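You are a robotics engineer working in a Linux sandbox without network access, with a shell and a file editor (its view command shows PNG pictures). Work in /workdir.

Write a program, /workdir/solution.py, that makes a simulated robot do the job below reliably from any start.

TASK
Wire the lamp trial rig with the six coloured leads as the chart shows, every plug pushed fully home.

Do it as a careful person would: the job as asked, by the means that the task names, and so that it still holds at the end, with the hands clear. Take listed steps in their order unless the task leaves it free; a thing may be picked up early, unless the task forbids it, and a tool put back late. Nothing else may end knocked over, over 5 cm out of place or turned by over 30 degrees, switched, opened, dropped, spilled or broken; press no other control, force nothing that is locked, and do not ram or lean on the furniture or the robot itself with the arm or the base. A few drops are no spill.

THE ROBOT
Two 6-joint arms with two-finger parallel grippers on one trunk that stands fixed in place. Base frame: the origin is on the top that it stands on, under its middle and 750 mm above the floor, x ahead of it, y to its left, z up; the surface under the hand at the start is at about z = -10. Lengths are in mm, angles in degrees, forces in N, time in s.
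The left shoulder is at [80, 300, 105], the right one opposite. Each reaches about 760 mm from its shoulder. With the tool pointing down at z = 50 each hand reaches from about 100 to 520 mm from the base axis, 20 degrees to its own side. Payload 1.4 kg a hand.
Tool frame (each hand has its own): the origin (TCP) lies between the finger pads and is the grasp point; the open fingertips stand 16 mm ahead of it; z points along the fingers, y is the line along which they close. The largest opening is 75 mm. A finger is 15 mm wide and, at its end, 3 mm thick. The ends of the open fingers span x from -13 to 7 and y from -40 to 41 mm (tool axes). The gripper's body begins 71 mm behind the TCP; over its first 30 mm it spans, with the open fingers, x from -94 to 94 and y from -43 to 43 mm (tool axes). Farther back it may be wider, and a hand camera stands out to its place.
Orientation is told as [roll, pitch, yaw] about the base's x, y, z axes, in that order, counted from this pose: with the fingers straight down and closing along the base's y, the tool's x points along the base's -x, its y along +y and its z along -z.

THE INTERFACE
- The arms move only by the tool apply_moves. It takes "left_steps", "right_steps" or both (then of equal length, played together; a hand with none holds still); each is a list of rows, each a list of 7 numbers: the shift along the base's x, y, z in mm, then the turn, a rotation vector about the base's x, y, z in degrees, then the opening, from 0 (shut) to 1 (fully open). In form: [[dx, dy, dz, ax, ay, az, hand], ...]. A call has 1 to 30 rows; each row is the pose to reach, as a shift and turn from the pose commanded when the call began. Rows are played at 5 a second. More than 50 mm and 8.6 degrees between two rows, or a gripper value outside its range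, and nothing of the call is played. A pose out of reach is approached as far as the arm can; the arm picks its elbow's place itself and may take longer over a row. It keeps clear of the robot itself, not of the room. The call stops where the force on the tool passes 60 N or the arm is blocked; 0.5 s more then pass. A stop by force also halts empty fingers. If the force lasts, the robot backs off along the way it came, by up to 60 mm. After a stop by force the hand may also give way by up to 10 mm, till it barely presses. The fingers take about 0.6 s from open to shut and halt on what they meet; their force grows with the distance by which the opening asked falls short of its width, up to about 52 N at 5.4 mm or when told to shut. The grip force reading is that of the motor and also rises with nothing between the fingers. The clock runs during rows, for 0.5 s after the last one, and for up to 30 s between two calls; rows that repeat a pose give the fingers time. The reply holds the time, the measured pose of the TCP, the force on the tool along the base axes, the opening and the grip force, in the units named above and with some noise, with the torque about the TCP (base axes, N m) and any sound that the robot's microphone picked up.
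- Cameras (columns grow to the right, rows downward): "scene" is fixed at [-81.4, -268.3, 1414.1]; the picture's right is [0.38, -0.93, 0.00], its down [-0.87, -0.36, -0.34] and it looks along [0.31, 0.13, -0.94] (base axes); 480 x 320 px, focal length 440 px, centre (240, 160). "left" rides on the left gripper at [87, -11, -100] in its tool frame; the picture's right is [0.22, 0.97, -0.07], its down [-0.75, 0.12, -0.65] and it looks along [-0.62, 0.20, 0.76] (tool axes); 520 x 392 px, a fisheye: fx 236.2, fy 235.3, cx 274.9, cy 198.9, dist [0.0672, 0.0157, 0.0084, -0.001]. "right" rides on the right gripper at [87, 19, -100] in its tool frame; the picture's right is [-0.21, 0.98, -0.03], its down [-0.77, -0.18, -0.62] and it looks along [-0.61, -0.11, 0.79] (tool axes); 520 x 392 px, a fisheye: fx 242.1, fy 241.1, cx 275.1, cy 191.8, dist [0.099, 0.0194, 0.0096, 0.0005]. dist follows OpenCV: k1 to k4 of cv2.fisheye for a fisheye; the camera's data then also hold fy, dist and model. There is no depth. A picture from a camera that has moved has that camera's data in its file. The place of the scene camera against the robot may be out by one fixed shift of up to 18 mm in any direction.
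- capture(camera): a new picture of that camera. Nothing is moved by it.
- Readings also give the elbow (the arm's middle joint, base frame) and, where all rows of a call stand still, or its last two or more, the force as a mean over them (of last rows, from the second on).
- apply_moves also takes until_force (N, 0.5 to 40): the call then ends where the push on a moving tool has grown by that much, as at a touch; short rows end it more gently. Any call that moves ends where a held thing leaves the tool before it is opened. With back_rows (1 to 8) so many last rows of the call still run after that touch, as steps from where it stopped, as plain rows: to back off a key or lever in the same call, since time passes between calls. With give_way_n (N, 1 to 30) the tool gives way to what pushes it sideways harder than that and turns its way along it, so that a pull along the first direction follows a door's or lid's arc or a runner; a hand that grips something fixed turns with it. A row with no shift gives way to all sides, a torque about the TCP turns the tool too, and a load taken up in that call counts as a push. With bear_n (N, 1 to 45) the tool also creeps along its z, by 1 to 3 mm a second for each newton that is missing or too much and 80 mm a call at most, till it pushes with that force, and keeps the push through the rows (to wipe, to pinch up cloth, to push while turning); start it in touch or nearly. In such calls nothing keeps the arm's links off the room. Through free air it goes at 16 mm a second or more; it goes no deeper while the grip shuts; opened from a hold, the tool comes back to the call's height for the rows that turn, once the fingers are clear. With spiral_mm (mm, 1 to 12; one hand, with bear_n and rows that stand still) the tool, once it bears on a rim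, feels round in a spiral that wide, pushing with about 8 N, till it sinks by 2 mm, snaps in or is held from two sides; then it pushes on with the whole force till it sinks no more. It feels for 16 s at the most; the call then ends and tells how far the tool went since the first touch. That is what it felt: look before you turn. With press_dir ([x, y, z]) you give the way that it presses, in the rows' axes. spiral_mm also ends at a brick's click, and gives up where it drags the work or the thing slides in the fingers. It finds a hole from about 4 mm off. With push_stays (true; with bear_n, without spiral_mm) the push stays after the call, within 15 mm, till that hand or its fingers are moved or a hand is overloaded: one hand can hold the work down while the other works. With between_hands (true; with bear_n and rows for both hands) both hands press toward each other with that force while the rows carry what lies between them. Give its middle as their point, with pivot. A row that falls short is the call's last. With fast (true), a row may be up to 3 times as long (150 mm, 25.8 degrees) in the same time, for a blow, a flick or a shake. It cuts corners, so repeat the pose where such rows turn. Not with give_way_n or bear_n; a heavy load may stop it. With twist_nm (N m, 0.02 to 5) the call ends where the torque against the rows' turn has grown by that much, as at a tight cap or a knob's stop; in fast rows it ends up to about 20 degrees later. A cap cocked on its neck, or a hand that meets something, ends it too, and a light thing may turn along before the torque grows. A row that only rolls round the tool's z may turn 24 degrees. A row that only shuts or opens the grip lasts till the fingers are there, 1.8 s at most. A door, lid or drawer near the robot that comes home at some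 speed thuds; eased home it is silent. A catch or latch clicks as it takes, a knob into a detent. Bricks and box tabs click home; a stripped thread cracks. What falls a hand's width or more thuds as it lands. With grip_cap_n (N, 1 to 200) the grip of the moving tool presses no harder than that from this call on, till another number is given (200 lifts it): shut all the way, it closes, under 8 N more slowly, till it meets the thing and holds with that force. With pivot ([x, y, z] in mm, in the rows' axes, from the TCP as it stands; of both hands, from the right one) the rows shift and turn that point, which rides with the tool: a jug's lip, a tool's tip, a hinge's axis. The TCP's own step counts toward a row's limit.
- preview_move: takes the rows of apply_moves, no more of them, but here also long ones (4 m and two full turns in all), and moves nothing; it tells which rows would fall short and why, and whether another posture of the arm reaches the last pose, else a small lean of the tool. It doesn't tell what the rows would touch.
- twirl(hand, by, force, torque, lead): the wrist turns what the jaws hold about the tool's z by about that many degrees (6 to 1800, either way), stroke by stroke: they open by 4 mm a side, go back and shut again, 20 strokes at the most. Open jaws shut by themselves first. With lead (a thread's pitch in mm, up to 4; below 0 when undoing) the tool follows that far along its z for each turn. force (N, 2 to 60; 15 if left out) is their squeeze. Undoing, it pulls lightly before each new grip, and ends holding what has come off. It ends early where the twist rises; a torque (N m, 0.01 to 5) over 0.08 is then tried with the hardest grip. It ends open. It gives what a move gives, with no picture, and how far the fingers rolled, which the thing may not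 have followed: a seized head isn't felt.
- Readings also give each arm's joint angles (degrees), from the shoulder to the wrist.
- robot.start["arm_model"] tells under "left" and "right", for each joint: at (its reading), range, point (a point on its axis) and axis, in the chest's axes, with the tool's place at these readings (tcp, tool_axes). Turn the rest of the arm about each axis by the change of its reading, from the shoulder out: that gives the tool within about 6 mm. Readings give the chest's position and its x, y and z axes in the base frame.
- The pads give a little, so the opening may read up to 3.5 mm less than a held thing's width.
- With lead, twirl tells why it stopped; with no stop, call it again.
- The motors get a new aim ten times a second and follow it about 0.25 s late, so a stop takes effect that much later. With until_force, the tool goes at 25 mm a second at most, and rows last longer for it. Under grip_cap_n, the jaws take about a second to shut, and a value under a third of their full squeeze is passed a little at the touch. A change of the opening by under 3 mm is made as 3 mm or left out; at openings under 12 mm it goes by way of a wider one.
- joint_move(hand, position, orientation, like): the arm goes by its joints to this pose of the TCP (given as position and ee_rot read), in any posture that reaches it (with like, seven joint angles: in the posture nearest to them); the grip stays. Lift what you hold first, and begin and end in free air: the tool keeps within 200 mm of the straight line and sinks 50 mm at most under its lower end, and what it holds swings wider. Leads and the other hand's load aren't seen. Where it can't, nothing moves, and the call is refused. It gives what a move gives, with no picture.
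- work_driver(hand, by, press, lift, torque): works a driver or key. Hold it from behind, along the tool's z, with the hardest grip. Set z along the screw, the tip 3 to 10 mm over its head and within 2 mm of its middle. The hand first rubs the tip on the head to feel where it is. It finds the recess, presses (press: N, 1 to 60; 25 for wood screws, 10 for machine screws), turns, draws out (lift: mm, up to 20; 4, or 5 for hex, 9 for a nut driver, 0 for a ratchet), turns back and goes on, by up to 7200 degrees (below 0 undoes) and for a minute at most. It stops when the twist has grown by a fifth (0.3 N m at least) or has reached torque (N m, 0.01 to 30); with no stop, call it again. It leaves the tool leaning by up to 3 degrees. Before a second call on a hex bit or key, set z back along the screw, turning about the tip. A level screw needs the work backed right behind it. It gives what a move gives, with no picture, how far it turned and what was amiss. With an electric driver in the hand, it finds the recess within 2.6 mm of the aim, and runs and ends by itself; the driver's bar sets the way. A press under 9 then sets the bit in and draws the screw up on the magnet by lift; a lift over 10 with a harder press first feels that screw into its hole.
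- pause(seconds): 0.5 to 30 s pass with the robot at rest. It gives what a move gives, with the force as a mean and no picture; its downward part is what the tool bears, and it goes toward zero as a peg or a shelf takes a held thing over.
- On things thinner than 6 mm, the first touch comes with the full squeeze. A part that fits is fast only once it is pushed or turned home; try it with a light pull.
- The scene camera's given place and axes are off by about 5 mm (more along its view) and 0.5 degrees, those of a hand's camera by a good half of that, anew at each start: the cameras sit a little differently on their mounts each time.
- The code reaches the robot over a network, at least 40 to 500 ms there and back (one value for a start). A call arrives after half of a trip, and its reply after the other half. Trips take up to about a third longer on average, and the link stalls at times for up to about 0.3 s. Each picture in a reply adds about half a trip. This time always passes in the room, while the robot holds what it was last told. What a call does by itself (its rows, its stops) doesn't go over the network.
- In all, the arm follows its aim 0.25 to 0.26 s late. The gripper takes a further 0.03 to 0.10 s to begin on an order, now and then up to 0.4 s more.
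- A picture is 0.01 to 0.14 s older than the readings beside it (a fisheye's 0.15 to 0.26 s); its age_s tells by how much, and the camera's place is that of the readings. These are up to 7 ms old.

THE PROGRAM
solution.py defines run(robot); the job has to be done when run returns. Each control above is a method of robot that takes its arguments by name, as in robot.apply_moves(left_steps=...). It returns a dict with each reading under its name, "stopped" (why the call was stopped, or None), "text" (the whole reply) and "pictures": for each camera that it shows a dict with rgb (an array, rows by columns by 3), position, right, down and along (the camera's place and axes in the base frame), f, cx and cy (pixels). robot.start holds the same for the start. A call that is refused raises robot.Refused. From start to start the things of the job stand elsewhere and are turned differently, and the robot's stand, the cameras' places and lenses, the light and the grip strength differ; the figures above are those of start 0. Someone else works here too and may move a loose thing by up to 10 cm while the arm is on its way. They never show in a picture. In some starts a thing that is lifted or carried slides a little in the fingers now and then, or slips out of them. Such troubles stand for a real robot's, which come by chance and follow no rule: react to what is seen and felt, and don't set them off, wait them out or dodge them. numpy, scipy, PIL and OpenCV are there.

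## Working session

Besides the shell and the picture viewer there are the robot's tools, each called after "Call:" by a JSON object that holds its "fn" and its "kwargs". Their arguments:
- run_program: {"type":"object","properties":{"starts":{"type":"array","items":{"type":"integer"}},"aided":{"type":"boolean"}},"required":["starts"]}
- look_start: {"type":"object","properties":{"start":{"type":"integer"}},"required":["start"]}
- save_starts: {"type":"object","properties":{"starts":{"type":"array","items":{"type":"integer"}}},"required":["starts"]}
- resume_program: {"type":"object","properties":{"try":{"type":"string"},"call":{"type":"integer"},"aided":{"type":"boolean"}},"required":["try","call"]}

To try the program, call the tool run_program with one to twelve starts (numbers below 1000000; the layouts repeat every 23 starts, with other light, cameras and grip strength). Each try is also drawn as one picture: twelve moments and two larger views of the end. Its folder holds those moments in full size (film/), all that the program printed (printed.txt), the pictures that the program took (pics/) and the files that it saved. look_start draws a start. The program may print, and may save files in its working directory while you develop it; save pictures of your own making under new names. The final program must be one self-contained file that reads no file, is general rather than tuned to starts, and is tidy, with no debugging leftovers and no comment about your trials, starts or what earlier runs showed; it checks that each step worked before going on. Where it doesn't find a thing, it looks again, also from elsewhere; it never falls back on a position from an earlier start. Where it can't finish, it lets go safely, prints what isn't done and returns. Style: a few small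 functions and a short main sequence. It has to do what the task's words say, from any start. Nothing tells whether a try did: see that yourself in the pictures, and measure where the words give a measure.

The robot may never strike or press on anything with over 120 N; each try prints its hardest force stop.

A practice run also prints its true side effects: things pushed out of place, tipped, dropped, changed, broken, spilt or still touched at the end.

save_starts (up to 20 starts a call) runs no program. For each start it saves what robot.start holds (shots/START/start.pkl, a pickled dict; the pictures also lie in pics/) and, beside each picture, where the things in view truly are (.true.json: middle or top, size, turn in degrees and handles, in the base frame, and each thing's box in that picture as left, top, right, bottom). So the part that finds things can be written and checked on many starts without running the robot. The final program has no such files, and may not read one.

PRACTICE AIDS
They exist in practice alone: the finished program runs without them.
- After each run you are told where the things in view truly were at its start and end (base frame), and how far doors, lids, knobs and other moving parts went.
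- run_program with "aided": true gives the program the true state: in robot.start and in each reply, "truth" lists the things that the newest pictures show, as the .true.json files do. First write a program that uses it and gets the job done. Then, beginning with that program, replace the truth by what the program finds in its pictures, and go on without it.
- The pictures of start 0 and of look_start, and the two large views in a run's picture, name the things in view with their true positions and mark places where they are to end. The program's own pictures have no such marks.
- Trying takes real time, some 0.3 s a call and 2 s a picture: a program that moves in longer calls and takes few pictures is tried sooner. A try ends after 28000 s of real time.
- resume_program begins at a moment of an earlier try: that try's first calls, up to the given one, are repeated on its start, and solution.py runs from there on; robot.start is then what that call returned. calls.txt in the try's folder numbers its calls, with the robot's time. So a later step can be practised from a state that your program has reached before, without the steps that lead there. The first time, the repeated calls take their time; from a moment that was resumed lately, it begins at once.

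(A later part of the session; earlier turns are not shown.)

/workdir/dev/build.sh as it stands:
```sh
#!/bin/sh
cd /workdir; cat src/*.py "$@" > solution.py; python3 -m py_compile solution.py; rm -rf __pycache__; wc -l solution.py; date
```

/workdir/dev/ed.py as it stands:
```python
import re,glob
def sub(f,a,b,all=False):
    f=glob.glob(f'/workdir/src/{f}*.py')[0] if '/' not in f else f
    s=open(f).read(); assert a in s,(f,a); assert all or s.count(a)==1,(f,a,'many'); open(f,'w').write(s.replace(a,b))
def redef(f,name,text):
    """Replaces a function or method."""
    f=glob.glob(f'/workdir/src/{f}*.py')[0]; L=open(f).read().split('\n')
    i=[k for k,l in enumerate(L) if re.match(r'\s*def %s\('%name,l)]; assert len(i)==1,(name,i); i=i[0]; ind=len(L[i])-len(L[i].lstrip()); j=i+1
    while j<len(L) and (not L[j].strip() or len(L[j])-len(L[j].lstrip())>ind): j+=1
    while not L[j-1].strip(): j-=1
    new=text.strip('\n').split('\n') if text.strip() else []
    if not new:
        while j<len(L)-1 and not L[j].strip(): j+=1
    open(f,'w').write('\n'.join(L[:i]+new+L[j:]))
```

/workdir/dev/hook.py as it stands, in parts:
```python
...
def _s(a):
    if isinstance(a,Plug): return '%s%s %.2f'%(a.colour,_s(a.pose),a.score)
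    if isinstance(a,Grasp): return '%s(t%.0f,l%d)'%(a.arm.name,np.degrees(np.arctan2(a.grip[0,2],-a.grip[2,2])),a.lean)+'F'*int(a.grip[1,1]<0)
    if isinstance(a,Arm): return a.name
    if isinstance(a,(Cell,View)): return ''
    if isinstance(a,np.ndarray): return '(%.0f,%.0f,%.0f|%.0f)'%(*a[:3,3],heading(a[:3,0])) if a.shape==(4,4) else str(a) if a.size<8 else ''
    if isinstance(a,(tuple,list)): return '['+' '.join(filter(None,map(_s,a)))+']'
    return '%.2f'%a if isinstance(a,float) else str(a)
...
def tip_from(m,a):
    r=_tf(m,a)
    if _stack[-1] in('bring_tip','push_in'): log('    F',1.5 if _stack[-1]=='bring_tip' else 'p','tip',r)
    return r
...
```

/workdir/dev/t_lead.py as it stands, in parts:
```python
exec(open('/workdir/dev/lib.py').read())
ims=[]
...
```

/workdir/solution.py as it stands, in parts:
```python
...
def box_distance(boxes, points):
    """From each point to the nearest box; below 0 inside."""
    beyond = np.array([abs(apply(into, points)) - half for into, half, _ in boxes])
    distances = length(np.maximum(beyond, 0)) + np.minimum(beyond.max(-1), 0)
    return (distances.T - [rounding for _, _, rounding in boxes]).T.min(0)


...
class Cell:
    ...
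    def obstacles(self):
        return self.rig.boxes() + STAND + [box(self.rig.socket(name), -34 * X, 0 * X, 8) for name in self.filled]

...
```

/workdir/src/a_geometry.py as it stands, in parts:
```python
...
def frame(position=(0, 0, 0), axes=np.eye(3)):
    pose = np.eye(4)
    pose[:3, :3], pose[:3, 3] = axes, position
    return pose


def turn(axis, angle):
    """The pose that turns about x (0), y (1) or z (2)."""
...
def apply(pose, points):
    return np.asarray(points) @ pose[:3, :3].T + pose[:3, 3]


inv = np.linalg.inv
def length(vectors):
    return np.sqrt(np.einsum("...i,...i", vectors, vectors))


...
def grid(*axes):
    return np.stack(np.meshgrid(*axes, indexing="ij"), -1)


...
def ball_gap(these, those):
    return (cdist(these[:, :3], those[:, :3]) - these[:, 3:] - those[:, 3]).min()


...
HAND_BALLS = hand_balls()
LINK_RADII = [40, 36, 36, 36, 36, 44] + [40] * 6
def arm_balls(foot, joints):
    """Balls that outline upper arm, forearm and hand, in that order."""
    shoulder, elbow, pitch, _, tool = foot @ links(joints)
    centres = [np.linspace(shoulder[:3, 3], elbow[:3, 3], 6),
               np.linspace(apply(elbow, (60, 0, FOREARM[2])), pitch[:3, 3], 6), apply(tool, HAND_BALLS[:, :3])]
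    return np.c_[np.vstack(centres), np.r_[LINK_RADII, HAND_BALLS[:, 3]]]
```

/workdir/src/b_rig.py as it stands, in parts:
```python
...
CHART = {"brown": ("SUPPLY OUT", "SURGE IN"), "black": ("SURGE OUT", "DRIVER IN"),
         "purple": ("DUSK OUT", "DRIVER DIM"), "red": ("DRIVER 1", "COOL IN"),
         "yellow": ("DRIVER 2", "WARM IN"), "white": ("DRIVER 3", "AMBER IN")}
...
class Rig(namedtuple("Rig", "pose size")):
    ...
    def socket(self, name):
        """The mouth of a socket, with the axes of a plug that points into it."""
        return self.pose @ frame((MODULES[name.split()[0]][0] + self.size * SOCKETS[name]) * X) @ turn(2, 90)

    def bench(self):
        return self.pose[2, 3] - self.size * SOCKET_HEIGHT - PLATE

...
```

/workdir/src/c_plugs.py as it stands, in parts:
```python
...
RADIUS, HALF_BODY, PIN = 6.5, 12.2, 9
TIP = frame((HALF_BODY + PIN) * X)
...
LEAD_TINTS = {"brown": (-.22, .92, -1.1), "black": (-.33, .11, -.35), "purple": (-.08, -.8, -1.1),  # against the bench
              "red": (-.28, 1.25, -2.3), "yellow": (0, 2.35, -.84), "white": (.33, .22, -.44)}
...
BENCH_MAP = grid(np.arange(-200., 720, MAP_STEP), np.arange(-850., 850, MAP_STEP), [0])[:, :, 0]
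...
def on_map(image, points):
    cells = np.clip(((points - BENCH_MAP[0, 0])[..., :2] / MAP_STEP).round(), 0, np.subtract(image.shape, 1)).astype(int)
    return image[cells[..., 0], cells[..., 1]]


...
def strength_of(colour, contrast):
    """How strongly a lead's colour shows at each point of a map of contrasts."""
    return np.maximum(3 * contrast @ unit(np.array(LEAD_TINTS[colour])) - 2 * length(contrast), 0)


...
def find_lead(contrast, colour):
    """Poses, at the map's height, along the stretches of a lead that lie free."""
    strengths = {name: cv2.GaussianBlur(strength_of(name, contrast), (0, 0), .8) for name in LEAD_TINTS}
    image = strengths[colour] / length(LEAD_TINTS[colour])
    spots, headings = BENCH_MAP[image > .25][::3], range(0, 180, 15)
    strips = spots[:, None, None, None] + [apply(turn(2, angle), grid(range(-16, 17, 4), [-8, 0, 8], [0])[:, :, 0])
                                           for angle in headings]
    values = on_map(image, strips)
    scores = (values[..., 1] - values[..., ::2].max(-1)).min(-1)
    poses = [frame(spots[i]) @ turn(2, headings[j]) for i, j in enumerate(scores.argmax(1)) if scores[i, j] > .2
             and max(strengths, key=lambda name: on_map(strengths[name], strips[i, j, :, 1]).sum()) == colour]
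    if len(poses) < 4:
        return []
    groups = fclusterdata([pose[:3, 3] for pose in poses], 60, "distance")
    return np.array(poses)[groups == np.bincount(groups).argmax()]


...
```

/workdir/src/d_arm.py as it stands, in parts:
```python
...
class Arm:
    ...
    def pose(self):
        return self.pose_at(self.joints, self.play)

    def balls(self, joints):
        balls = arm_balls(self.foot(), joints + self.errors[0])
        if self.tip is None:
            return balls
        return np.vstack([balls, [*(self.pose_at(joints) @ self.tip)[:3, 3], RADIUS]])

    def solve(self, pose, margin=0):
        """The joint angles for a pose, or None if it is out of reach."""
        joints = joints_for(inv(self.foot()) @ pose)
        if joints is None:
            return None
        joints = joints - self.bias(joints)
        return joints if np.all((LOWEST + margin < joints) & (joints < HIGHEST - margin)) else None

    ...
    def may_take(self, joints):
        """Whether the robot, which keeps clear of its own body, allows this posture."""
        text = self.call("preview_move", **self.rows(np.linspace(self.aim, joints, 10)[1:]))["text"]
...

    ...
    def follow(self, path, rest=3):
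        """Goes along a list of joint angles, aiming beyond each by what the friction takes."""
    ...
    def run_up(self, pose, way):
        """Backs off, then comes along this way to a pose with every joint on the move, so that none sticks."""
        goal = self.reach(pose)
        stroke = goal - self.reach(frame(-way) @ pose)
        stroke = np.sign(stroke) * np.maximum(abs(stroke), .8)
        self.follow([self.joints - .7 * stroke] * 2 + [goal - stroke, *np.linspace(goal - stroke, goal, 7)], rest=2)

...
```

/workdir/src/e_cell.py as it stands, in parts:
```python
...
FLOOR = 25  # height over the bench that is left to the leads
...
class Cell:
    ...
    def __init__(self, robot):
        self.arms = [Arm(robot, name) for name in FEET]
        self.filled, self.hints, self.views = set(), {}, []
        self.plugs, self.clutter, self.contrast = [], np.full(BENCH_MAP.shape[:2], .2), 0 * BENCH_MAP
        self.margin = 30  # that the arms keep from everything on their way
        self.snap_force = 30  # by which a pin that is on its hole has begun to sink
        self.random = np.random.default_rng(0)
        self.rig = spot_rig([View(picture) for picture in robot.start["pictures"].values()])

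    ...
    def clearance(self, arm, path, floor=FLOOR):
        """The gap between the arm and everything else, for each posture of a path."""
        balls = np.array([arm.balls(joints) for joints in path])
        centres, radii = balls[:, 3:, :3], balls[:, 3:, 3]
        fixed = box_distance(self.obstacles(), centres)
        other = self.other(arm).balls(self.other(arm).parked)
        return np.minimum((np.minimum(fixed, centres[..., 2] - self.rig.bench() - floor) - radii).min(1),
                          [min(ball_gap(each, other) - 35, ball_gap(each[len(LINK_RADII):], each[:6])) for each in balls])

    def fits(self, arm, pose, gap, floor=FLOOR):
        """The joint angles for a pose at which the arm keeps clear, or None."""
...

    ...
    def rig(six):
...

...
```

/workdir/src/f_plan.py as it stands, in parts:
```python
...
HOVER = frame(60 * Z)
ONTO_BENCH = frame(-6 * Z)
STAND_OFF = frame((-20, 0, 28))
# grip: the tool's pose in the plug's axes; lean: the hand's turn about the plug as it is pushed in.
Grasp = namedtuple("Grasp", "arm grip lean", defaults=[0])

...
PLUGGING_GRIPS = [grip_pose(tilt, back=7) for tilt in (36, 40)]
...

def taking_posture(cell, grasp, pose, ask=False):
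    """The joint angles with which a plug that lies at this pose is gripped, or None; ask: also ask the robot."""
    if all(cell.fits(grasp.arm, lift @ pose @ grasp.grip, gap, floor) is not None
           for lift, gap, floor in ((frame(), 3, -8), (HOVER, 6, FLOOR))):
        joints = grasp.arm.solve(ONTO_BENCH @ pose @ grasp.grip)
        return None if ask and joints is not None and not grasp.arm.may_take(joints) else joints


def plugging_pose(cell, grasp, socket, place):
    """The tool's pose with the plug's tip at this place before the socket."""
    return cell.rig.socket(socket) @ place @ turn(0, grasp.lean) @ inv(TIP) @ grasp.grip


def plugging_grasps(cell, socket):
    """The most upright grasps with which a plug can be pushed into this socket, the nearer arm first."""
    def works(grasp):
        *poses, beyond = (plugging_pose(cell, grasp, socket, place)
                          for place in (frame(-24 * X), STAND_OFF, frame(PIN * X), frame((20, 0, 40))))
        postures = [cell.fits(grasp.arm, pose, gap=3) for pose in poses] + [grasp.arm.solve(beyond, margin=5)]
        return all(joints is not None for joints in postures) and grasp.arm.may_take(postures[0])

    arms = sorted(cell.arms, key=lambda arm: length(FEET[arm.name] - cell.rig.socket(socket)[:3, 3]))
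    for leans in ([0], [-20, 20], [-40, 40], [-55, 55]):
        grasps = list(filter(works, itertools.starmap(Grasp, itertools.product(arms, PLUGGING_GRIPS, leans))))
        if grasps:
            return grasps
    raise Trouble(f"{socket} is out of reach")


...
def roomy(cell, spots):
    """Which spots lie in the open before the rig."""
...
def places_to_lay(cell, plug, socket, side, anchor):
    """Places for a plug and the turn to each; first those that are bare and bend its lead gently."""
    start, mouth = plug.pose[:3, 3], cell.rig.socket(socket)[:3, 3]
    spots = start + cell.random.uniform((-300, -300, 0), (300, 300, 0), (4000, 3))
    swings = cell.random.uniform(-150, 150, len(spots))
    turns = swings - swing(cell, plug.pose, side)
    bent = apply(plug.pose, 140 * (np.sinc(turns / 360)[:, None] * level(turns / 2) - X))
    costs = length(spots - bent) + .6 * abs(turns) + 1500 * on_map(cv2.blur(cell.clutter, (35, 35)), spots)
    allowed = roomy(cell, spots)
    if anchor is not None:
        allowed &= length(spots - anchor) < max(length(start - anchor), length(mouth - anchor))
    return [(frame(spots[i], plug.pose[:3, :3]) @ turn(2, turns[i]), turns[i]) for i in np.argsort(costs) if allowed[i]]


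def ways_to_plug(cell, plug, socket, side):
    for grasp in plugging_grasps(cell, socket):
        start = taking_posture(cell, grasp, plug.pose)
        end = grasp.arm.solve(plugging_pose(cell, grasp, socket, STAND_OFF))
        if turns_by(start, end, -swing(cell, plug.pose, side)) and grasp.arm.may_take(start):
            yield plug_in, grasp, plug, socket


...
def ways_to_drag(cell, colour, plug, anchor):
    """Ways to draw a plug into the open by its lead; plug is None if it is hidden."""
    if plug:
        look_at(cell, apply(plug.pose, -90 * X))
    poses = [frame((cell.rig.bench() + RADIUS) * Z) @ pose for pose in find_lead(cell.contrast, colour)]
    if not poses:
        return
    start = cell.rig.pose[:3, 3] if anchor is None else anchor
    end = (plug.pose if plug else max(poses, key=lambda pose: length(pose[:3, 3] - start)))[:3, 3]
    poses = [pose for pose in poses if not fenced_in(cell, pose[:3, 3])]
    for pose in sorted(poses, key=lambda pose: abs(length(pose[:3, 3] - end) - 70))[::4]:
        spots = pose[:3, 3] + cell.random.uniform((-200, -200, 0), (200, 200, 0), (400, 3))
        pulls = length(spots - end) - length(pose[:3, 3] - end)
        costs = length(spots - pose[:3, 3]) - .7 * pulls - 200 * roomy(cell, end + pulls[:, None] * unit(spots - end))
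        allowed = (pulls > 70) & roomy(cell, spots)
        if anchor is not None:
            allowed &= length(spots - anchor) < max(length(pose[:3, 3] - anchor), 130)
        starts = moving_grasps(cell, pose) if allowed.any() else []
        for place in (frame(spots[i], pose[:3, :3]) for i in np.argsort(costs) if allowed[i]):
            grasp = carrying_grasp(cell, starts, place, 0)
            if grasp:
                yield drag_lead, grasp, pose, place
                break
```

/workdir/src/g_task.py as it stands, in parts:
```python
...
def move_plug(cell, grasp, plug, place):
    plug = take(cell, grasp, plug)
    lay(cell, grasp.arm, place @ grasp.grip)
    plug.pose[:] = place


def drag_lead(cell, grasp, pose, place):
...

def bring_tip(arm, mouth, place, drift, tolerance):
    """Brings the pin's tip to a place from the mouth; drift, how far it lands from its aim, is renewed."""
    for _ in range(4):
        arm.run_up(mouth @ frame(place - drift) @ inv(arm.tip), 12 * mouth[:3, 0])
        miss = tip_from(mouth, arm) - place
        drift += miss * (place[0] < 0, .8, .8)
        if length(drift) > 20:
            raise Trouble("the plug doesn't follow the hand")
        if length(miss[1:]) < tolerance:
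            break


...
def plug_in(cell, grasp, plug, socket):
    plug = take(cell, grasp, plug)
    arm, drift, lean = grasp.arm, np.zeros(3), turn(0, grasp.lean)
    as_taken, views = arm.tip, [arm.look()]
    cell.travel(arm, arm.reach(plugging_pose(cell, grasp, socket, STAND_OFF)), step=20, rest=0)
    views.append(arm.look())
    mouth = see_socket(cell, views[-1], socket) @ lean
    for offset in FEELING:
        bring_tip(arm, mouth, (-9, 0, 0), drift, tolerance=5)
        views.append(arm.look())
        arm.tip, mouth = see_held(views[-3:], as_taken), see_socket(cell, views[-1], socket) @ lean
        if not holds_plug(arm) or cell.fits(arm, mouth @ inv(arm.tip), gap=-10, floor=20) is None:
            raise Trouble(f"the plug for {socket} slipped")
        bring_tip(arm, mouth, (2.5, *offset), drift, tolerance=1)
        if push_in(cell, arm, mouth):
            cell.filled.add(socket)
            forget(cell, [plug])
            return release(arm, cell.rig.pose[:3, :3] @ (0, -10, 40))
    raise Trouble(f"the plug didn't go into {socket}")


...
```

```bash
cd /workdir; cp -r src /tmp/src_024b; cat > /tmp/e.py <<'E'
import sys; sys.path.insert(0,'/workdir/dev')
from ed import *
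# shorter back-off where the arm's own shoulder is in the way
sub('d','''        self.follow([self.joints - .7 * stroke] * 2 +''','''        back = np.clip(1 + (self.pose() - pose)[:3, 3] @ way / (way @ way), 0, .7)
        self.follow([self.joints - back * stroke] * 2 +''')
sub('f','''STAND_OFF = frame((-20, 0, 28))
# grip: the tool's pose in the plug's axes; lean: the hand's turn about the plug as it is pushed in.
Grasp = namedtuple("Grasp", "arm grip lean", defaults=[0])''','''# grip: the tool's pose in the plug's axes; lean: the hand's turn about the plug as it is pushed in;
# room: how far the plug is drawn back from the socket for its run-up.
Grasp = namedtuple("Grasp", "arm grip lean room", defaults=[0, 0])''')
redef('f','plugging_pose','''
def plugging_pose(cell, grasp, socket, place=None):
    """The tool's pose with the plug's tip at this place from the socket, else where the socket is first looked at."""
    tip = cell.rig.socket(socket) @ frame(place or (-grasp.room, 0, 28))
    return tip @ turn(0, grasp.lean) @ inv(TIP) @ grasp.grip
''')
sub('f','''for place in (frame(-24 * X), STAND_OFF, frame(PIN * X), frame((20, 0, 40))))''','''for place in ((-grasp.room - 4, 0, 0), None, (PIN, 0, 0), (20, 0, 40)))''')
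sub('f','''    for leans in ([0], [-20, 20], [-40, 40], [-55, 55]):
        grasps = list(filter(works, itertools.starmap(Grasp, itertools.product(arms, PLUGGING_GRIPS, leans))))''','''    for room, leans in itertools.product((20, 13, 8), ([0], [-20, 20], [-40, 40], [-55, 55])):
        grasps = list(filter(works, itertools.starmap(Grasp, itertools.product(arms, PLUGGING_GRIPS, leans, [room]))))''')
sub('f','plugging_pose(cell, grasp, socket, STAND_OFF)','plugging_pose(cell, grasp, socket)')
sub('g','plugging_pose(cell, grasp, socket, STAND_OFF)','plugging_pose(cell, grasp, socket)')
sub('g','def bring_tip(arm, mouth, place, drift, tolerance):','def bring_tip(grasp, mouth, place, drift, tolerance):')
sub('g','''        arm.run_up(mouth @ frame(place - drift) @ inv(arm.tip), 12 * mouth[:3, 0])
        miss = tip_from(mouth, arm) - place''','''        grasp.arm.run_up(mouth @ frame(place - drift) @ inv(grasp.arm.tip), (4 + .4 * grasp.room) * mouth[:3, 0])
        miss = tip_from(mouth, grasp.arm) - place''')
sub('g','bring_tip(arm, mouth, (-9, 0, 0), drift','bring_tip(grasp, mouth, (1 - grasp.room / 2, 0, 0), drift')
sub('g','bring_tip(arm, mouth, (2.5, *offset), drift','bring_tip(grasp, mouth, (2.5, *offset), drift')
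# the robot's own check goes by its motors' angles
redef('f','taking_posture','''
def taking_posture(cell, grasp, pose, ask=False):
    """The joint angles with which a plug that lies at this pose is gripped, or None; ask: also ask the robot."""
    for lift, gap, floor in ((frame(), 3, -8), (HOVER, 6, FLOOR)):
        joints = cell.fits(grasp.arm, lift @ pose @ grasp.grip, gap, floor)
        if joints is None or own_gap(arm_balls(frame(), joints)) < 8:
            return None
    joints = grasp.arm.solve(ONTO_BENCH @ pose @ grasp.grip)
    return None if ask and joints is not None and not grasp.arm.may_take(joints) else joints
''')
sub('a','''    return np.c_[np.vstack(centres), np.r_[LINK_RADII, HAND_BALLS[:, 3]]]
''','''    return np.c_[np.vstack(centres), np.r_[LINK_RADII, HAND_BALLS[:, 3]]]


def own_gap(balls):
    """Between the hand and its own upper arm."""
    return ball_gap(balls[len(LINK_RADII):], balls[:6])
''')
sub('e','ball_gap(each[len(LINK_RADII):], each[:6])','own_gap(each)')
# places at which a plug didn't stay
sub('e','self.filled, self.hints, self.views = set(), {}, []','self.filled, self.hints, self.views, self.laid = set(), {}, [], []')
sub('f','''    allowed = roomy(cell, spots)
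    if anchor is not None:
        allowed &= length(spots - anchor) < max(length(start''','''    for earlier in cell.laid[:-1]:  # places at which it didn't stay
        costs += 200 * (length(spots - earlier) < 100)
    allowed = roomy(cell, spots)
    if anchor is not None:
        allowed &= length(spots - anchor) < max(length(start''')
sub('g','''    plug.pose[:] = place
''','''    plug.pose[:] = place
    cell.laid.append(place[:3, 3])
''')
sub('g','''            cell.filled.add(socket)
''','''            cell.filled.add(socket)
            cell.laid.clear()
''')
# dragging
sub('f','''    poses = [frame((cell.rig.bench() + RADIUS) * Z) @ pose for pose in find_lead(cell.contrast, colour)]
''','''    middle = np.mean([cell.rig.socket(name)[:3, 3] for name in CHART[colour]], 0)
    near = length(BENCH_MAP - plug.pose[:3, 3]) < 250 if plug else length(BENCH_MAP - middle) < 550
    poses = [frame((cell.rig.bench() + RADIUS) * Z) @ pose for pose in find_lead(cell.contrast * near[..., None], colour)]
''')
sub('c','''    values = on_map(image, strips)
    scores = (values[..., 1] - values[..., ::2].max(-1)).min(-1)
''','''    values, others = on_map(image, strips), on_map(cv2.dilate(length(contrast), None), strips[..., ::2, :]) > .4
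    scores = (values[..., 1] - values[..., ::2].max(-1)).min(-1) * (others.sum((-1, -2)) < 2)
''')
E
python3 /tmp/e.py; cat dev/t_lead.py; grep -c drag_lead runs/0[12]*/dev.txt | grep -v ':0'
```

```text
exec(open('/workdir/dev/lib.py').read())
ims=[]
COL=dict(brown=(30,80,150),black=(0,0,0),purple=(255,0,160),red=(0,0,255),yellow=(0,255,255),white=(255,255,255))
for run in sys.argv[1:]:
    c,V,C=loadrun(run); t=time.time()
    for v in V[:24]: c.note_bench(v)
    im=cv2.cvtColor((150-np.clip(length(c.contrast)*150,0,60)).astype(np.uint8),cv2.COLOR_GRAY2BGR); print(time.time()-t); t=time.time()
    for n in COL:
        for p in find_lead(c.contrast,n): cv2.circle(im,tuple(((p[:2,3]-BENCH_MAP[0,0,:2])/2).astype(int)[::-1]),1,COL[n],-1)
    print(time.time()-t)
    for p in c.plugs: cv2.circle(im,tuple(((p.pose[:2,3]-BENCH_MAP[0,0,:2])/2).astype(int)[::-1]),8,COL[p.colour],1+(p.score>SURE))
    ims.append(im[400:20:-1,780:60:-1].copy())
mont(ims,'v/a.png',2)
runs/023_start1/dev.txt:2
runs/023_start15/dev.txt:2
runs/023_start22/dev.txt:4
runs/023_start6/dev.txt:1
runs/024_start1/dev.txt:6
runs/024_start20/dev.txt:2
```

```bash
cd /workdir; cat > /tmp/e.py <<'E'
import sys; sys.path.insert(0,'/workdir/dev')
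from ed import *
redef('c','find_lead','''
def find_lead(contrast, colour):
    """Poses, at the map's height, along the stretches of a lead that lie free."""
    strengths = {name: cv2.GaussianBlur(strength_of(name, contrast), (0, 0), .8) for name in LEAD_TINTS}
    image, anything = strengths[colour] / length(LEAD_TINTS[colour]), np.max([*strengths.values()], 0) > .3
    spots, headings = BENCH_MAP[image > .25][::3], range(0, 180, 15)
    patch = grid(range(-16, 17, 4), [0, -8, 8, -11, 11, -14, 14], [0])[:, :, 0]
    strips = spots[:, None, None, None] + [apply(turn(2, angle), patch) for angle in headings]
    values, alone = on_map(image, strips), on_map(anything, strips[..., 1:, :]).sum((-1, -2)) < 3
    scores = (values[..., 0] - values[..., 1:3].max(-1)).min(-1) * alone
    poses = [frame(spots[i]) @ turn(2, headings[j]) for i, j in enumerate(scores.argmax(1)) if scores[i, j] > .2
             and max(strengths, key=lambda name: on_map(strengths[name], strips[i, j, :, 0]).sum()) == colour]
    if len(poses) < 4:
        return []
    groups = fclusterdata([pose[:3, 3] for pose in poses], 60, "distance")
    return np.array(poses)[groups == np.bincount(groups).argmax()]
''')
E
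python3 /tmp/e.py; python3 dev/t_lead.py 024_start1 024_start22 023_start15 023_start6
```

```text
39.97133135795593
0.5637757778167725
30.09798836708069
0.5207617282867432
25.334291696548462
0.5245847702026367
30.306888341903687
0.6359553337097168
```

View /workdir/v/a.png

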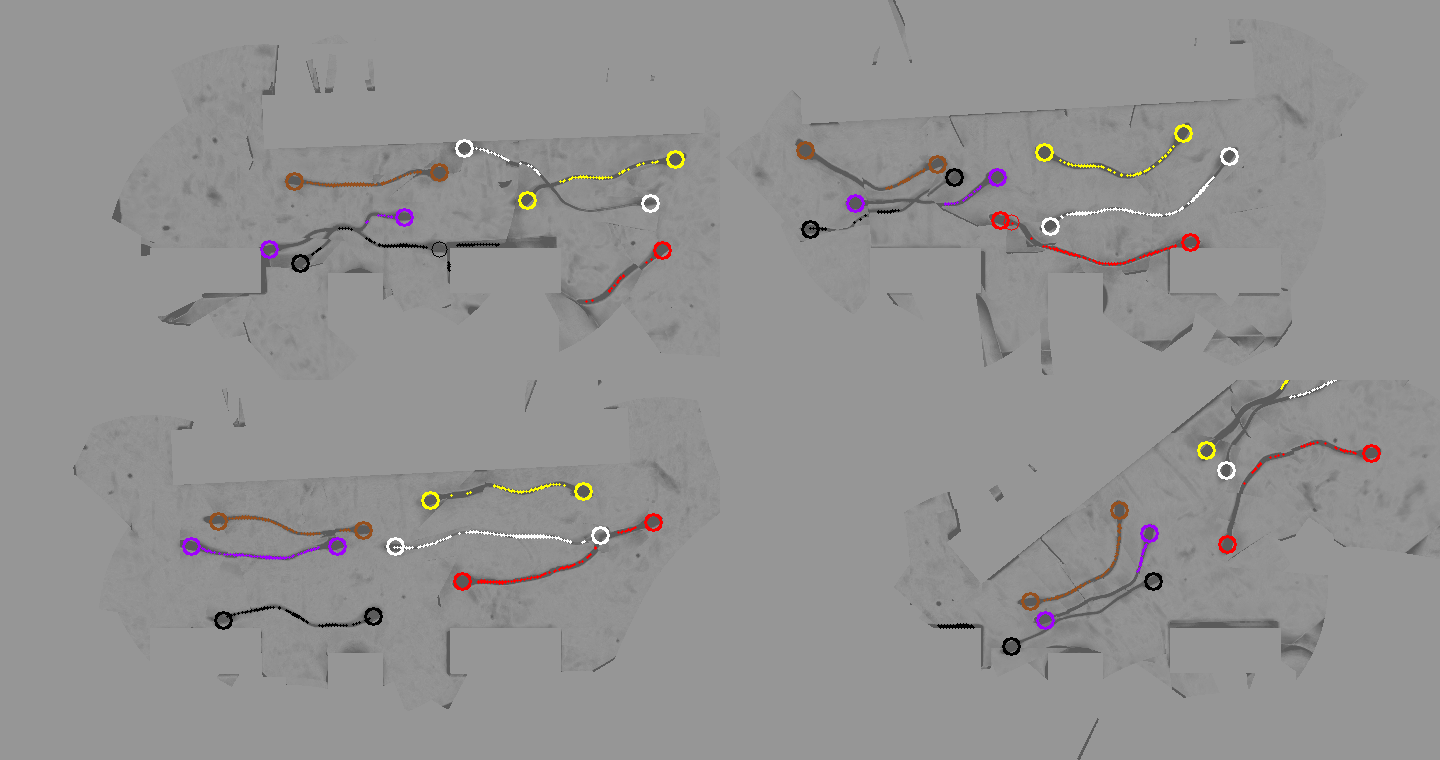

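```bash
cd /workdir; cat > /tmp/e.py <<'E'
import sys; sys.path.insert(0,'/workdir/dev')
from ed import *
sub('f','''< 550
''','''< 550
    near &= box_distance(cell.obstacles(), BENCH_MAP) > 12
''')
E
python3 /tmp/e.py; sed -i "s/'%s(t%.0f,l%d)'%(a.arm.name,np.degrees(np.arctan2(a.grip\[0,2\],-a.grip\[2,2\])),a.lean)/&+('R%d'%a.room if 0<a.room<20 else '')/" dev/hook.py; dev/build.sh dev/hook.py; grep -n STAND_OFF src/*; python3 -m pyflakes solution.py 2>&1 | head; cp -r src /tmp/src_025
```

```text
1373 solution.py
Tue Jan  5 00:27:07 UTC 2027
python3.13: No module named pyflakes
```

Call:
{"fn": "run_program", "kwargs": {"starts": [66,47,46,48,51,53]}}

```text
start 66: the program ran to its end; ended at 1061 s after 656 calls; force stops 0; side effects: none; picture: runs/025_start66/film.png
truly, at the start (base frame, mm): brown rig lead middle [229.0, -95.0, -2.0]; brown lead plug middle [323.0, -153.0, 2.0], turned 114.0 degrees; black rig lead middle [138.0, -236.0, -2.0]; black lead plug middle [102.0, -84.0, 2.0], turned 17.0 degrees; black lead plug middle [173.0, -388.0, 2.0], turned -176.0 degrees; purple rig lead middle [196.0, -65.0, 0.0]; purple lead plug middle [219.0, -200.0, 2.0], turned -25.0 degrees; red rig lead middle [381.0, -358.0, -2.0]; red lead plug middle [211.0, -263.0, 2.0], turned 61.0 degrees; red lead plug middle [470.0, -525.0, 2.0], turned -178.0 degrees; yellow rig lead middle [565.0, -355.0, -2.0]; yellow lead plug middle [452.0, -256.0, 2.0], turned -126.0 degrees; yellow lead plug middle [626.0, -494.0, 2.0], turned 9.0 degrees; white rig lead middle [514.0, -427.0, -2.0]; white lead plug middle [398.0, -276.0, 2.0], turned -129.0 degrees; white lead plug middle [519.0, -617.0, 2.0], turned -23.0 degrees
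truly, at the end (base frame, mm): brown rig lead middle [165.0, -108.0, -2.0]; brown lead plug middle [179.0, 24.0, 2.0], turned -32.0 degrees; brown lead plug middle [252.0, -190.0, 2.0], turned -95.0 degrees; black rig lead middle [271.0, -74.0, 26.0]; black lead plug middle [267.0, 39.0, 38.0], turned -44.0 degrees; black lead plug middle [377.0, -74.0, 38.0], turned -105.0 degrees; purple rig lead middle [313.0, -116.0, 28.0]; purple lead plug middle [321.0, -17.0, 38.0], turned 129.0 degrees; purple lead plug middle [406.0, -103.0, 38.0], turned -46.0 degrees; red rig lead middle [481.0, -296.0, 23.0]; red lead plug middle [437.0, -137.0, 38.0], turned -42.0 degrees; red lead plug middle [635.0, -338.0, 38.0], turned 135.0 degrees; yellow rig lead middle [468.0, -276.0, 21.0]; yellow lead plug middle [466.0, -166.0, 37.0], turned -42.0 degrees; yellow lead plug middle [571.0, -272.0, 38.0], turned -47.0 degrees; white rig lead middle [543.0, -352.0, 24.0]
black lead: the right arm stopped: out of reach
brown lead: SUPPLY OUT is out of reach
brown lead: SUPPLY OUT is out of reach
brown lead: SUPPLY OUT is out of reach
brown lead: SUPPLY OUT is out of reach
brown lead: SUPPLY OUT is out of reach
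brown lead: SUPPLY OUT is out of reach
brown lead: SUPPLY OUT is out of reach
brown lead: SUPPLY OUT is out of reach
brown lead: SUPPLY OUT is out of reach
brown lead: SUPPLY OUT is out of reach
brown lead: SUPPLY OUT is out of reach
brown lead: SUPPLY OUT is out of reach
brown lead: SUPPLY OUT is out of reach
brown lead: SUPPLY OUT is out of reach
brown lead: SUPPLY OUT is out of reach
Not done: no plug in SUPPLY OUT, SURGE IN.

start 47: the program ran to its end; ended at 2821 s after 1932 calls; force stops 0; side effects: none; picture: runs/025_start47/film.png
truly, at the start (base frame, mm): brown rig lead middle [236.0, -31.0, 1.0]; brown lead plug middle [240.0, 114.0, 5.0], turned 171.0 degrees; brown lead plug middle [245.0, -175.0, 5.0], turned -8.0 degrees; black rig lead middle [112.0, -22.0, 2.0]; black lead plug middle [78.0, 111.0, 5.0], turned 32.0 degrees; black lead plug middle [90.0, -169.0, 5.0], turned 171.0 degrees; purple rig lead middle [139.0, 35.0, 1.0]; purple lead plug middle [107.0, 173.0, 5.0], turned 10.0 degrees; purple lead plug middle [159.0, -97.0, 5.0], turned -75.0 degrees; red rig lead middle [-23.0, -437.0, 1.0]; red lead plug middle [-44.0, -238.0, 5.0], turned -7.0 degrees; red lead plug middle [67.0, -613.0, 5.0], turned -143.0 degrees; yellow rig lead middle [222.0, -492.0, 1.0]; yellow lead plug middle [181.0, -346.0, 5.0], turned -133.0 degrees; yellow lead plug middle [248.0, -646.0, 5.0], turned 4.0 degrees; white rig lead middle [210.0, -408.0, 2.0]
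truly, at the end (base frame, mm): brown rig lead middle [230.0, 57.0, 26.0]; brown lead plug middle [307.0, 108.0, 40.0], turned 91.0 degrees; brown lead plug middle [306.0, 18.0, 40.0], turned -98.0 degrees; black rig lead middle [169.0, -77.0, 16.0]; black lead plug middle [305.0, -22.0, 40.0], turned -92.0 degrees; black lead plug middle [57.0, -174.0, 5.0], turned 142.0 degrees; purple rig lead middle [230.0, -161.0, 41.0]; purple lead plug middle [303.0, -100.0, 40.0], turned -93.0 degrees; purple lead plug middle [302.0, -221.0, 41.0], turned -88.0 degrees; red rig lead middle [223.0, -401.0, 24.0]; red lead plug middle [299.0, -266.0, 39.0], turned -90.0 degrees; red lead plug middle [300.0, -549.0, 40.0], turned -102.0 degrees; yellow rig lead middle [250.0, -414.0, 27.0]; yellow lead plug middle [302.0, -308.0, 40.0], turned 97.0 degrees; yellow lead plug middle [301.0, -457.0, 40.0], turned 102.0 degrees; white rig lead middle [228.0, -496.0, 22.0]
yellow lead: the right arm stopped: out of reach
purple lead: the plug doesn't follow the hand
purple lead: the purple plug is not where it was seen
purple lead: the right arm stopped: out of reach
purple lead: the lead was not gripped
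black lead: no black plug can be found and reached
black lead: no black plug can be found and reached
black lead: the left arm stopped: out of reach
black lead: the left arm stopped: out of reach
black lead: the left arm stopped: out of reach
red lead: the plug doesn't follow the hand
red lead: no red plug can be found and reached
red lead: the right arm stopped: out of reach
CRASH RuntimeError('dev time limit')

start 46: the program ran to its end; ended at 931 s after 567 calls; force stops 0; side effects: none; picture: runs/025_start46/film.png
truly, at the start (base frame, mm): brown rig lead middle [352.0, 110.0, -7.0]; brown lead plug middle [297.0, 232.0, -3.0], turned 26.0 degrees; brown lead plug middle [357.0, -29.0, -3.0], turned 170.0 degrees; black rig lead middle [200.0, 19.0, -7.0]; black lead plug middle [186.0, 164.0, -3.0], turned 21.0 degrees; black lead plug middle [151.0, -126.0, -3.0], turned 152.0 degrees; purple rig lead middle [279.0, 173.0, -7.0]; purple lead plug middle [188.0, 270.0, -3.0], turned -113.0 degrees; purple lead plug middle [285.0, 41.0, -3.0], turned -33.0 degrees; red rig lead middle [168.0, -237.0, -7.0]; red lead plug middle [203.0, -39.0, -3.0], turned -4.0 degrees; red lead plug middle [198.0, -418.0, -3.0], turned -129.0 degrees; yellow rig lead middle [338.0, -273.0, -7.0]; yellow lead plug middle [400.0, -139.0, -3.0], turned -42.0 degrees; yellow lead plug middle [362.0, -414.0, -3.0], turned -150.0 degrees; white rig lead middle [304.0, -326.0, -7.0]
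truly, at the end (base frame, mm): brown rig lead middle [307.0, 239.0, 23.0]; brown lead plug middle [375.0, 305.0, 32.0], turned -114.0 degrees; brown lead plug middle [385.0, 215.0, 32.0], turned -81.0 degrees; black rig lead middle [324.0, 87.0, 24.0]; black lead plug middle [389.0, 176.0, 32.0], turned -83.0 degrees; black lead plug middle [407.0, 17.0, 32.0], turned -84.0 degrees; purple rig lead middle [332.0, 39.0, 21.0]; purple lead plug middle [398.0, 98.0, 32.0], turned -83.0 degrees; purple lead plug middle [412.0, -23.0, 32.0], turned -83.0 degrees; red rig lead middle [353.0, -217.0, 17.0]; red lead plug middle [417.0, -68.0, 32.0], turned -81.0 degrees; red lead plug middle [449.0, -348.0, 32.0], turned -82.0 degrees; yellow rig lead middle [356.0, -195.0, 15.0]; yellow lead plug middle [421.0, -107.0, 32.0], turned -45.0 degrees; yellow lead plug middle [439.0, -256.0, 32.0], turned -85.0 degrees; white rig lead middle [369.0, -300.0, 16.0]
purple lead: the purple plug is not where it was seen
black lead: the black plug is not where it was seen
All twelve plugs are home.

start 48: the program ran to its end; ended at 729 s after 449 calls; force stops 0; side effects: none; picture: runs/025_start48/film.png
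truly, at the start (base frame, mm): brown rig lead middle [322.0, -17.0, -4.0]; brown lead plug middle [368.0, 114.0, 0.0], turned 134.0 degrees; brown lead plug middle [296.0, -160.0, 0.0], turned -2.0 degrees; black rig lead middle [122.0, 59.0, -4.0]; black lead plug middle [229.0, 166.0, 0.0], turned -51.0 degrees; black lead plug middle [82.0, -81.0, 0.0], turned 172.0 degrees; purple rig lead middle [269.0, 88.0, -4.0]; purple lead plug middle [305.0, 226.0, 0.0], turned -177.0 degrees; purple lead plug middle [230.0, -50.0, 0.0], turned -6.0 degrees; red rig lead middle [151.0, -395.0, -4.0]; red lead plug middle [167.0, -240.0, 0.0], turned 28.0 degrees; red lead plug middle [36.0, -527.0, 0.0], turned -174.0 degrees; yellow rig lead middle [341.0, -418.0, -4.0]; yellow lead plug middle [349.0, -269.0, 0.0], turned -13.0 degrees; yellow lead plug middle [283.0, -557.0, 0.0], turned 141.0 degrees; white rig lead middle [226.0, -390.0, -4.0]
truly, at the end (base frame, mm): brown rig lead middle [320.0, 112.0, 29.0]; brown lead plug middle [399.0, 164.0, 37.0], turned -91.0 degrees; brown lead plug middle [395.0, 74.0, 37.0], turned -82.0 degrees; black rig lead middle [314.0, -47.0, 27.0]; black lead plug middle [394.0, 33.0, 37.0], turned -88.0 degrees; black lead plug middle [389.0, -123.0, 37.0], turned -91.0 degrees; purple rig lead middle [315.0, -107.0, 25.0]; purple lead plug middle [391.0, -45.0, 37.0], turned 84.0 degrees; purple lead plug middle [387.0, -164.0, 37.0], turned -92.0 degrees; red rig lead middle [300.0, -347.0, 19.0]; red lead plug middle [386.0, -211.0, 37.0], turned -91.0 degrees; red lead plug middle [376.0, -493.0, 36.0], turned -95.0 degrees; yellow rig lead middle [307.0, -332.0, 22.0]; yellow lead plug middle [384.0, -253.0, 37.0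], turned -86.0 degrees; yellow lead plug middle [379.0, -401.0, 36.0], turned -96.0 degrees; white rig lead middle [300.0, -437.0, 19.0]
All twelve plugs are home.

start 51: the program ran to its end; ended at 887 s after 543 calls; force stops 0; side effects: none; picture: runs/025_start51/film.png
truly, at the start (base frame, mm): brown rig lead middle [347.0, 154.0, -3.0]; brown lead plug middle [248.0, 255.0, 1.0], turned -127.0 degrees; brown lead plug middle [374.0, 26.0, 1.0], turned -28.0 degrees; black rig lead middle [100.0, 6.0, -3.0]; black lead plug middle [150.0, 143.0, 1.0], turned 151.0 degrees; black lead plug middle [152.0, -83.0, 1.0], turned 84.0 degrees; purple rig lead middle [291.0, 45.0, -3.0]; purple lead plug middle [284.0, 187.0, 1.0], turned 166.0 degrees; purple lead plug middle [352.0, -83.0, 1.0], turned 31.0 degrees; red rig lead middle [261.0, -446.0, -3.0]; red lead plug middle [205.0, -270.0, 1.0], turned 48.0 degrees; red lead plug middle [349.0, -611.0, 1.0], turned -127.0 degrees; yellow rig lead middle [347.0, -374.0, -2.0]; yellow lead plug middle [319.0, -234.0, 1.0], turned -129.0 degrees; yellow lead plug middle [334.0, -529.0, 1.0], turned -2.0 degrees; white rig lead middle [222.0, -329.0, -3.0]
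truly, at the end (base frame, mm): brown rig lead middle [327.0, 165.0, 25.0]; brown lead plug middle [405.0, 216.0, 37.0], turned -86.0 degrees; brown lead plug middle [403.0, 126.0, 37.0], turned 93.0 degrees; black rig lead middle [326.0, 0.0, 28.0]; black lead plug middle [402.0, 85.0, 37.0], turned 99.0 degrees; black lead plug middle [400.0, -71.0, 37.0], turned -93.0 degrees; purple rig lead middle [325.0, -55.0, 25.0]; purple lead plug middle [401.0, 8.0, 37.0], turned 85.0 degrees; purple lead plug middle [399.0, -112.0, 37.0], turned -92.0 degrees; red rig lead middle [317.0, -300.0, 17.0]; red lead plug middle [398.0, -159.0, 38.0], turned -95.0 degrees; red lead plug middle [393.0, -441.0, 37.0], turned -93.0 degrees; yellow rig lead middle [319.0, -276.0, 21.0]; yellow lead plug middle [397.0, -200.0, 37.0], turned -89.0 degrees; yellow lead plug middle [394.0, -349.0, 37.0], turned 91.0 degrees; white rig lead middle [317.0, -386.0, 23.0]
white lead: the plug didn't go into DRIVER 3
All twelve plugs are home.

start 53: the program ran to its end; ended at 952 s after 522 calls; force stops 0; side effects: none; picture: runs/025_start53/film.png
truly, at the start (base frame, mm): brown rig lead middle [388.0, 144.0, 0.0]; brown lead plug middle [337.0, 255.0, 4.0], turned 175.0 degrees; brown lead plug middle [342.0, 27.0, 4.0], turned -53.0 degrees; black rig lead middle [186.0, 175.0, 0.0]; black lead plug middle [159.0, 323.0, 4.0], turned 14.0 degrees; black lead plug middle [155.0, 26.0, 4.0], turned 152.0 degrees; purple rig lead middle [293.0, 223.0, 0.0]; purple lead plug middle [275.0, 362.0, 4.0], turned -147.0 degrees; purple lead plug middle [294.0, 78.0, 4.0], turned 6.0 degrees; red rig lead middle [192.0, -212.0, 0.0]; red lead plug middle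 [260.0, -32.0, 4.0], turned -65.0 degrees; red lead plug middle [131.0, -406.0, 4.0], turned 145.0 degrees; yellow rig lead middle [302.0, -315.0, 0.0]; yellow lead plug middle [310.0, -166.0, 4.0], turned 178.0 degrees; yellow lead plug middle [346.0, -456.0, 4.0], turned 13.0 degrees; white rig lead middle [246.0, -306.0, 0.0]
truly, at the end (base frame, mm): brown rig lead middle [345.0, 244.0, 26.0]; brown lead plug middle [423.0, 299.0, 40.0], turned 0.0 degrees; brown lead plug middle [415.0, 210.0, 40.0], turned -105.0 degrees; black rig lead middle [327.0, 91.0, 30.0]; black lead plug middle [410.0, 169.0, 40.0], turned -91.0 degrees; black lead plug middle [397.0, 13.0, 40.0], turned 67.0 degrees; purple rig lead middle [324.0, 35.0, 29.0]; purple lead plug middle [405.0, 91.0, 40.0], turned 80.0 degrees; purple lead plug middle [394.0, -28.0, 40.0], turned 87.0 degrees; red rig lead middle [298.0, -213.0, 23.0]; red lead plug middle [390.0, -75.0, 40.0], turned -92.0 degrees; red lead plug middle [366.0, -356.0, 41.0], turned -91.0 degrees; yellow rig lead middle [305.0, -187.0, 19.0]; yellow lead plug middle [387.0, -116.0, 40.0], turned 79.0 degrees; yellow lead plug middle [374.0, -264.0, 40.0], turned -99.0 degrees; white rig lead middle [296.0, -296.0, 20.0]
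All twelve plugs are home.
```

```bash
cd /workdir; python3 dev/sm.py 025_start47 | cut -c1-190; tail -qn1 runs/025*/dev.txt
```

```text
52 v23 yel..~~~ (280,-637|-84) 0.98 r(t36) WARM IN h25:.97 w12.0ttppppp IN
92 v28 yel.~~~ move(204,-303|94) 0.98 r(t-0)F (263,-344|56) h30:.96 w12.0 lay
154 v30 yel.~~~ (252,-330|62) 0.98 r(t36,l40) DRIVER 2 h32:.97 w11.7 {'right hand out of reach, aproached as far !right arm stoped: out of reach lay
180 v33 yel.~~~ (229,-312|72) 0.99 r(t36,l40)R8 DRIVER 2 h35:.98 w12.0t held(0.2,-1.8,-5)tttpppp IN
231 v38 bro (239,121|85) 0.99 r(t36) SUPPLY OUT h39:.98 w12.0ttppp IN
252 v42 bro.x7 (224,-103|-89) 0.99 l(t36) SURGE IN h50:.96 w12.0tttppp IN
297 v53 whi~~~ (194,-599|-85) 0.90 r(t36) AMBER IN h54:.88 w11.6tttppp IN
326 v57 whi.x14 drag(232,-454|75) r(t-0)F (224,-605|75) lay
372 v66 whi..~~~ move(223,-441|59) 0.85 r(t20) (266,-519|-5) h69:.84 w12.2 lay
415 v69 whi..~~~ move(154,-389|91) 0.95 r(t-0)F (271,-522|24) h72:.90 w12.1 lay
454 v72 whi.~~~ (267,-506|22) 0.95 r(t40,l40) DRIVER 3 h74:.96 w12.0tttpppp IN
485 v77 pur (106,174|101) 0.99 r(t36) DUSK OUT h78:.96 w11.7tttppppp IN
510 v81 pur... drag(170,-172|30) l(t-20)F (171,-61|30) lay
538 v84 pur..~ move(103,-148|-118) 0.98 l(t35) (229,-157|-15) h86:.95 w12.0 lay
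562 v86 pur.~ move(191,-207|-62) 0.99 r(t20) (245,-174|-6) h88:.00 w11.8 lay
596 v88 pur. (226,-203|-43) 0.99 r(t36) DRIVER DIM h90:.97 w12.0tttppppp|tt !plug doesn't follow hand lay
629 v93 pur. {'left hand out of reach, aproached as far ...~.x20 drag(254,-112|30) l(t20) (248,2|30) lay
708 v111 pur.x25 move(238,-193|-66) 0.61 r(t0) (253,-37|78) !purple plug is not where it was seen
790 v130 pur.x4~.x21 move(239,-193|-63) 0.59 r(t0) (240,-49|69) {'right hand out of reach, aproached as far !right arm stoped: out of reach
872 v148 pur.x4~.x22 drag(288,-140|0) l(t20)F (250,-18|0) !lead was not griped
960 v167 pur.x26 drag(222,-192|120) l(t-20)F (192,-127|120) lay
1058 v187 pur. (282,-190|-9) 0.96 r(t36) DRIVER DIM h189:.98 w12.0tttpppp IN
1084 v192 bla.x23 (75,108|115) 0.90 r(t36) SURGE OUT h208:.92 w12.0tttttppp IN
1158 v211 bla.x24 !no black plug can be found and reached
1219 v228 bla.x25 !no black plug can be found and reached
1281 v245 bla.x23 drag(116,-104|60) l(t-0)F (168,-47|60) {'left hand out of reach, aproached as far  !left arm stoped: out of reach
1346 v260 bla.x12 {'right hand out of reach, aproached as far {'right hand out of reach, aproached as far {'right hand out of reach, aproached as far.x12 drag(106,-112|60) l(t-0)F (157,-46|6
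1437 v278 bla.x22 drag(106,-114|60) l(t-0)F (177,-72|60) {'left hand out of reach, aproached as far  !left arm stoped: out of reach
1528 v295 red (99,-614|-50) 0.99 r(t36) COOL IN h296:.98 w12.0tttppp IN
1553 v299 red.x19~ drag(114,-452|150) r(t20)F (159,-518|150) lay
1614 v312 red.x25~ drag(102,-542|135) r(t-0)F (146,-599|135) lay
1695 v331 red.x4 move(32,-485|104) 0.92 r(t20)F (158,-549|-16) h334:.99 w12.0 lay
1721 v334 red. move(123,-499|52) 0.99 r(t0) (174,-536|1) h336:.00 w12.1 lay
1750 v336 red.x4 move(145,-487|43) 0.99 r(t0) (117,-661|-121) h339:.00 w12.1 lay
1783 v339 red... (168,-616|-82) 0.87 r(t36) DRIVER 1 h342:.96 w12.0ttttpppppp|tt !plug doesn't follow hand lay
1820 v345 red.x23 !no red plug can be found and reached
1874 v361 red.x13~... {'right hand out of reach, aproached as far.x7~ drag(274,-276|30) r(t20) (194,-427|30) {'right hand out of reach, aproached as far !right arm stoped: out of reach Trace
 567  931 v107 end [] real 1313
1932 2821 v376 end ['DRIVER 1', 'DRIVER IN'] real 3043
 449  729 v92 end [] real 976
 543  887 v106 end [] real 1250
 522  952 v100 end [] real 1204
 656 1061 v130 end ['SUPPLY OUT', 'SURGE IN'] real 1314
```

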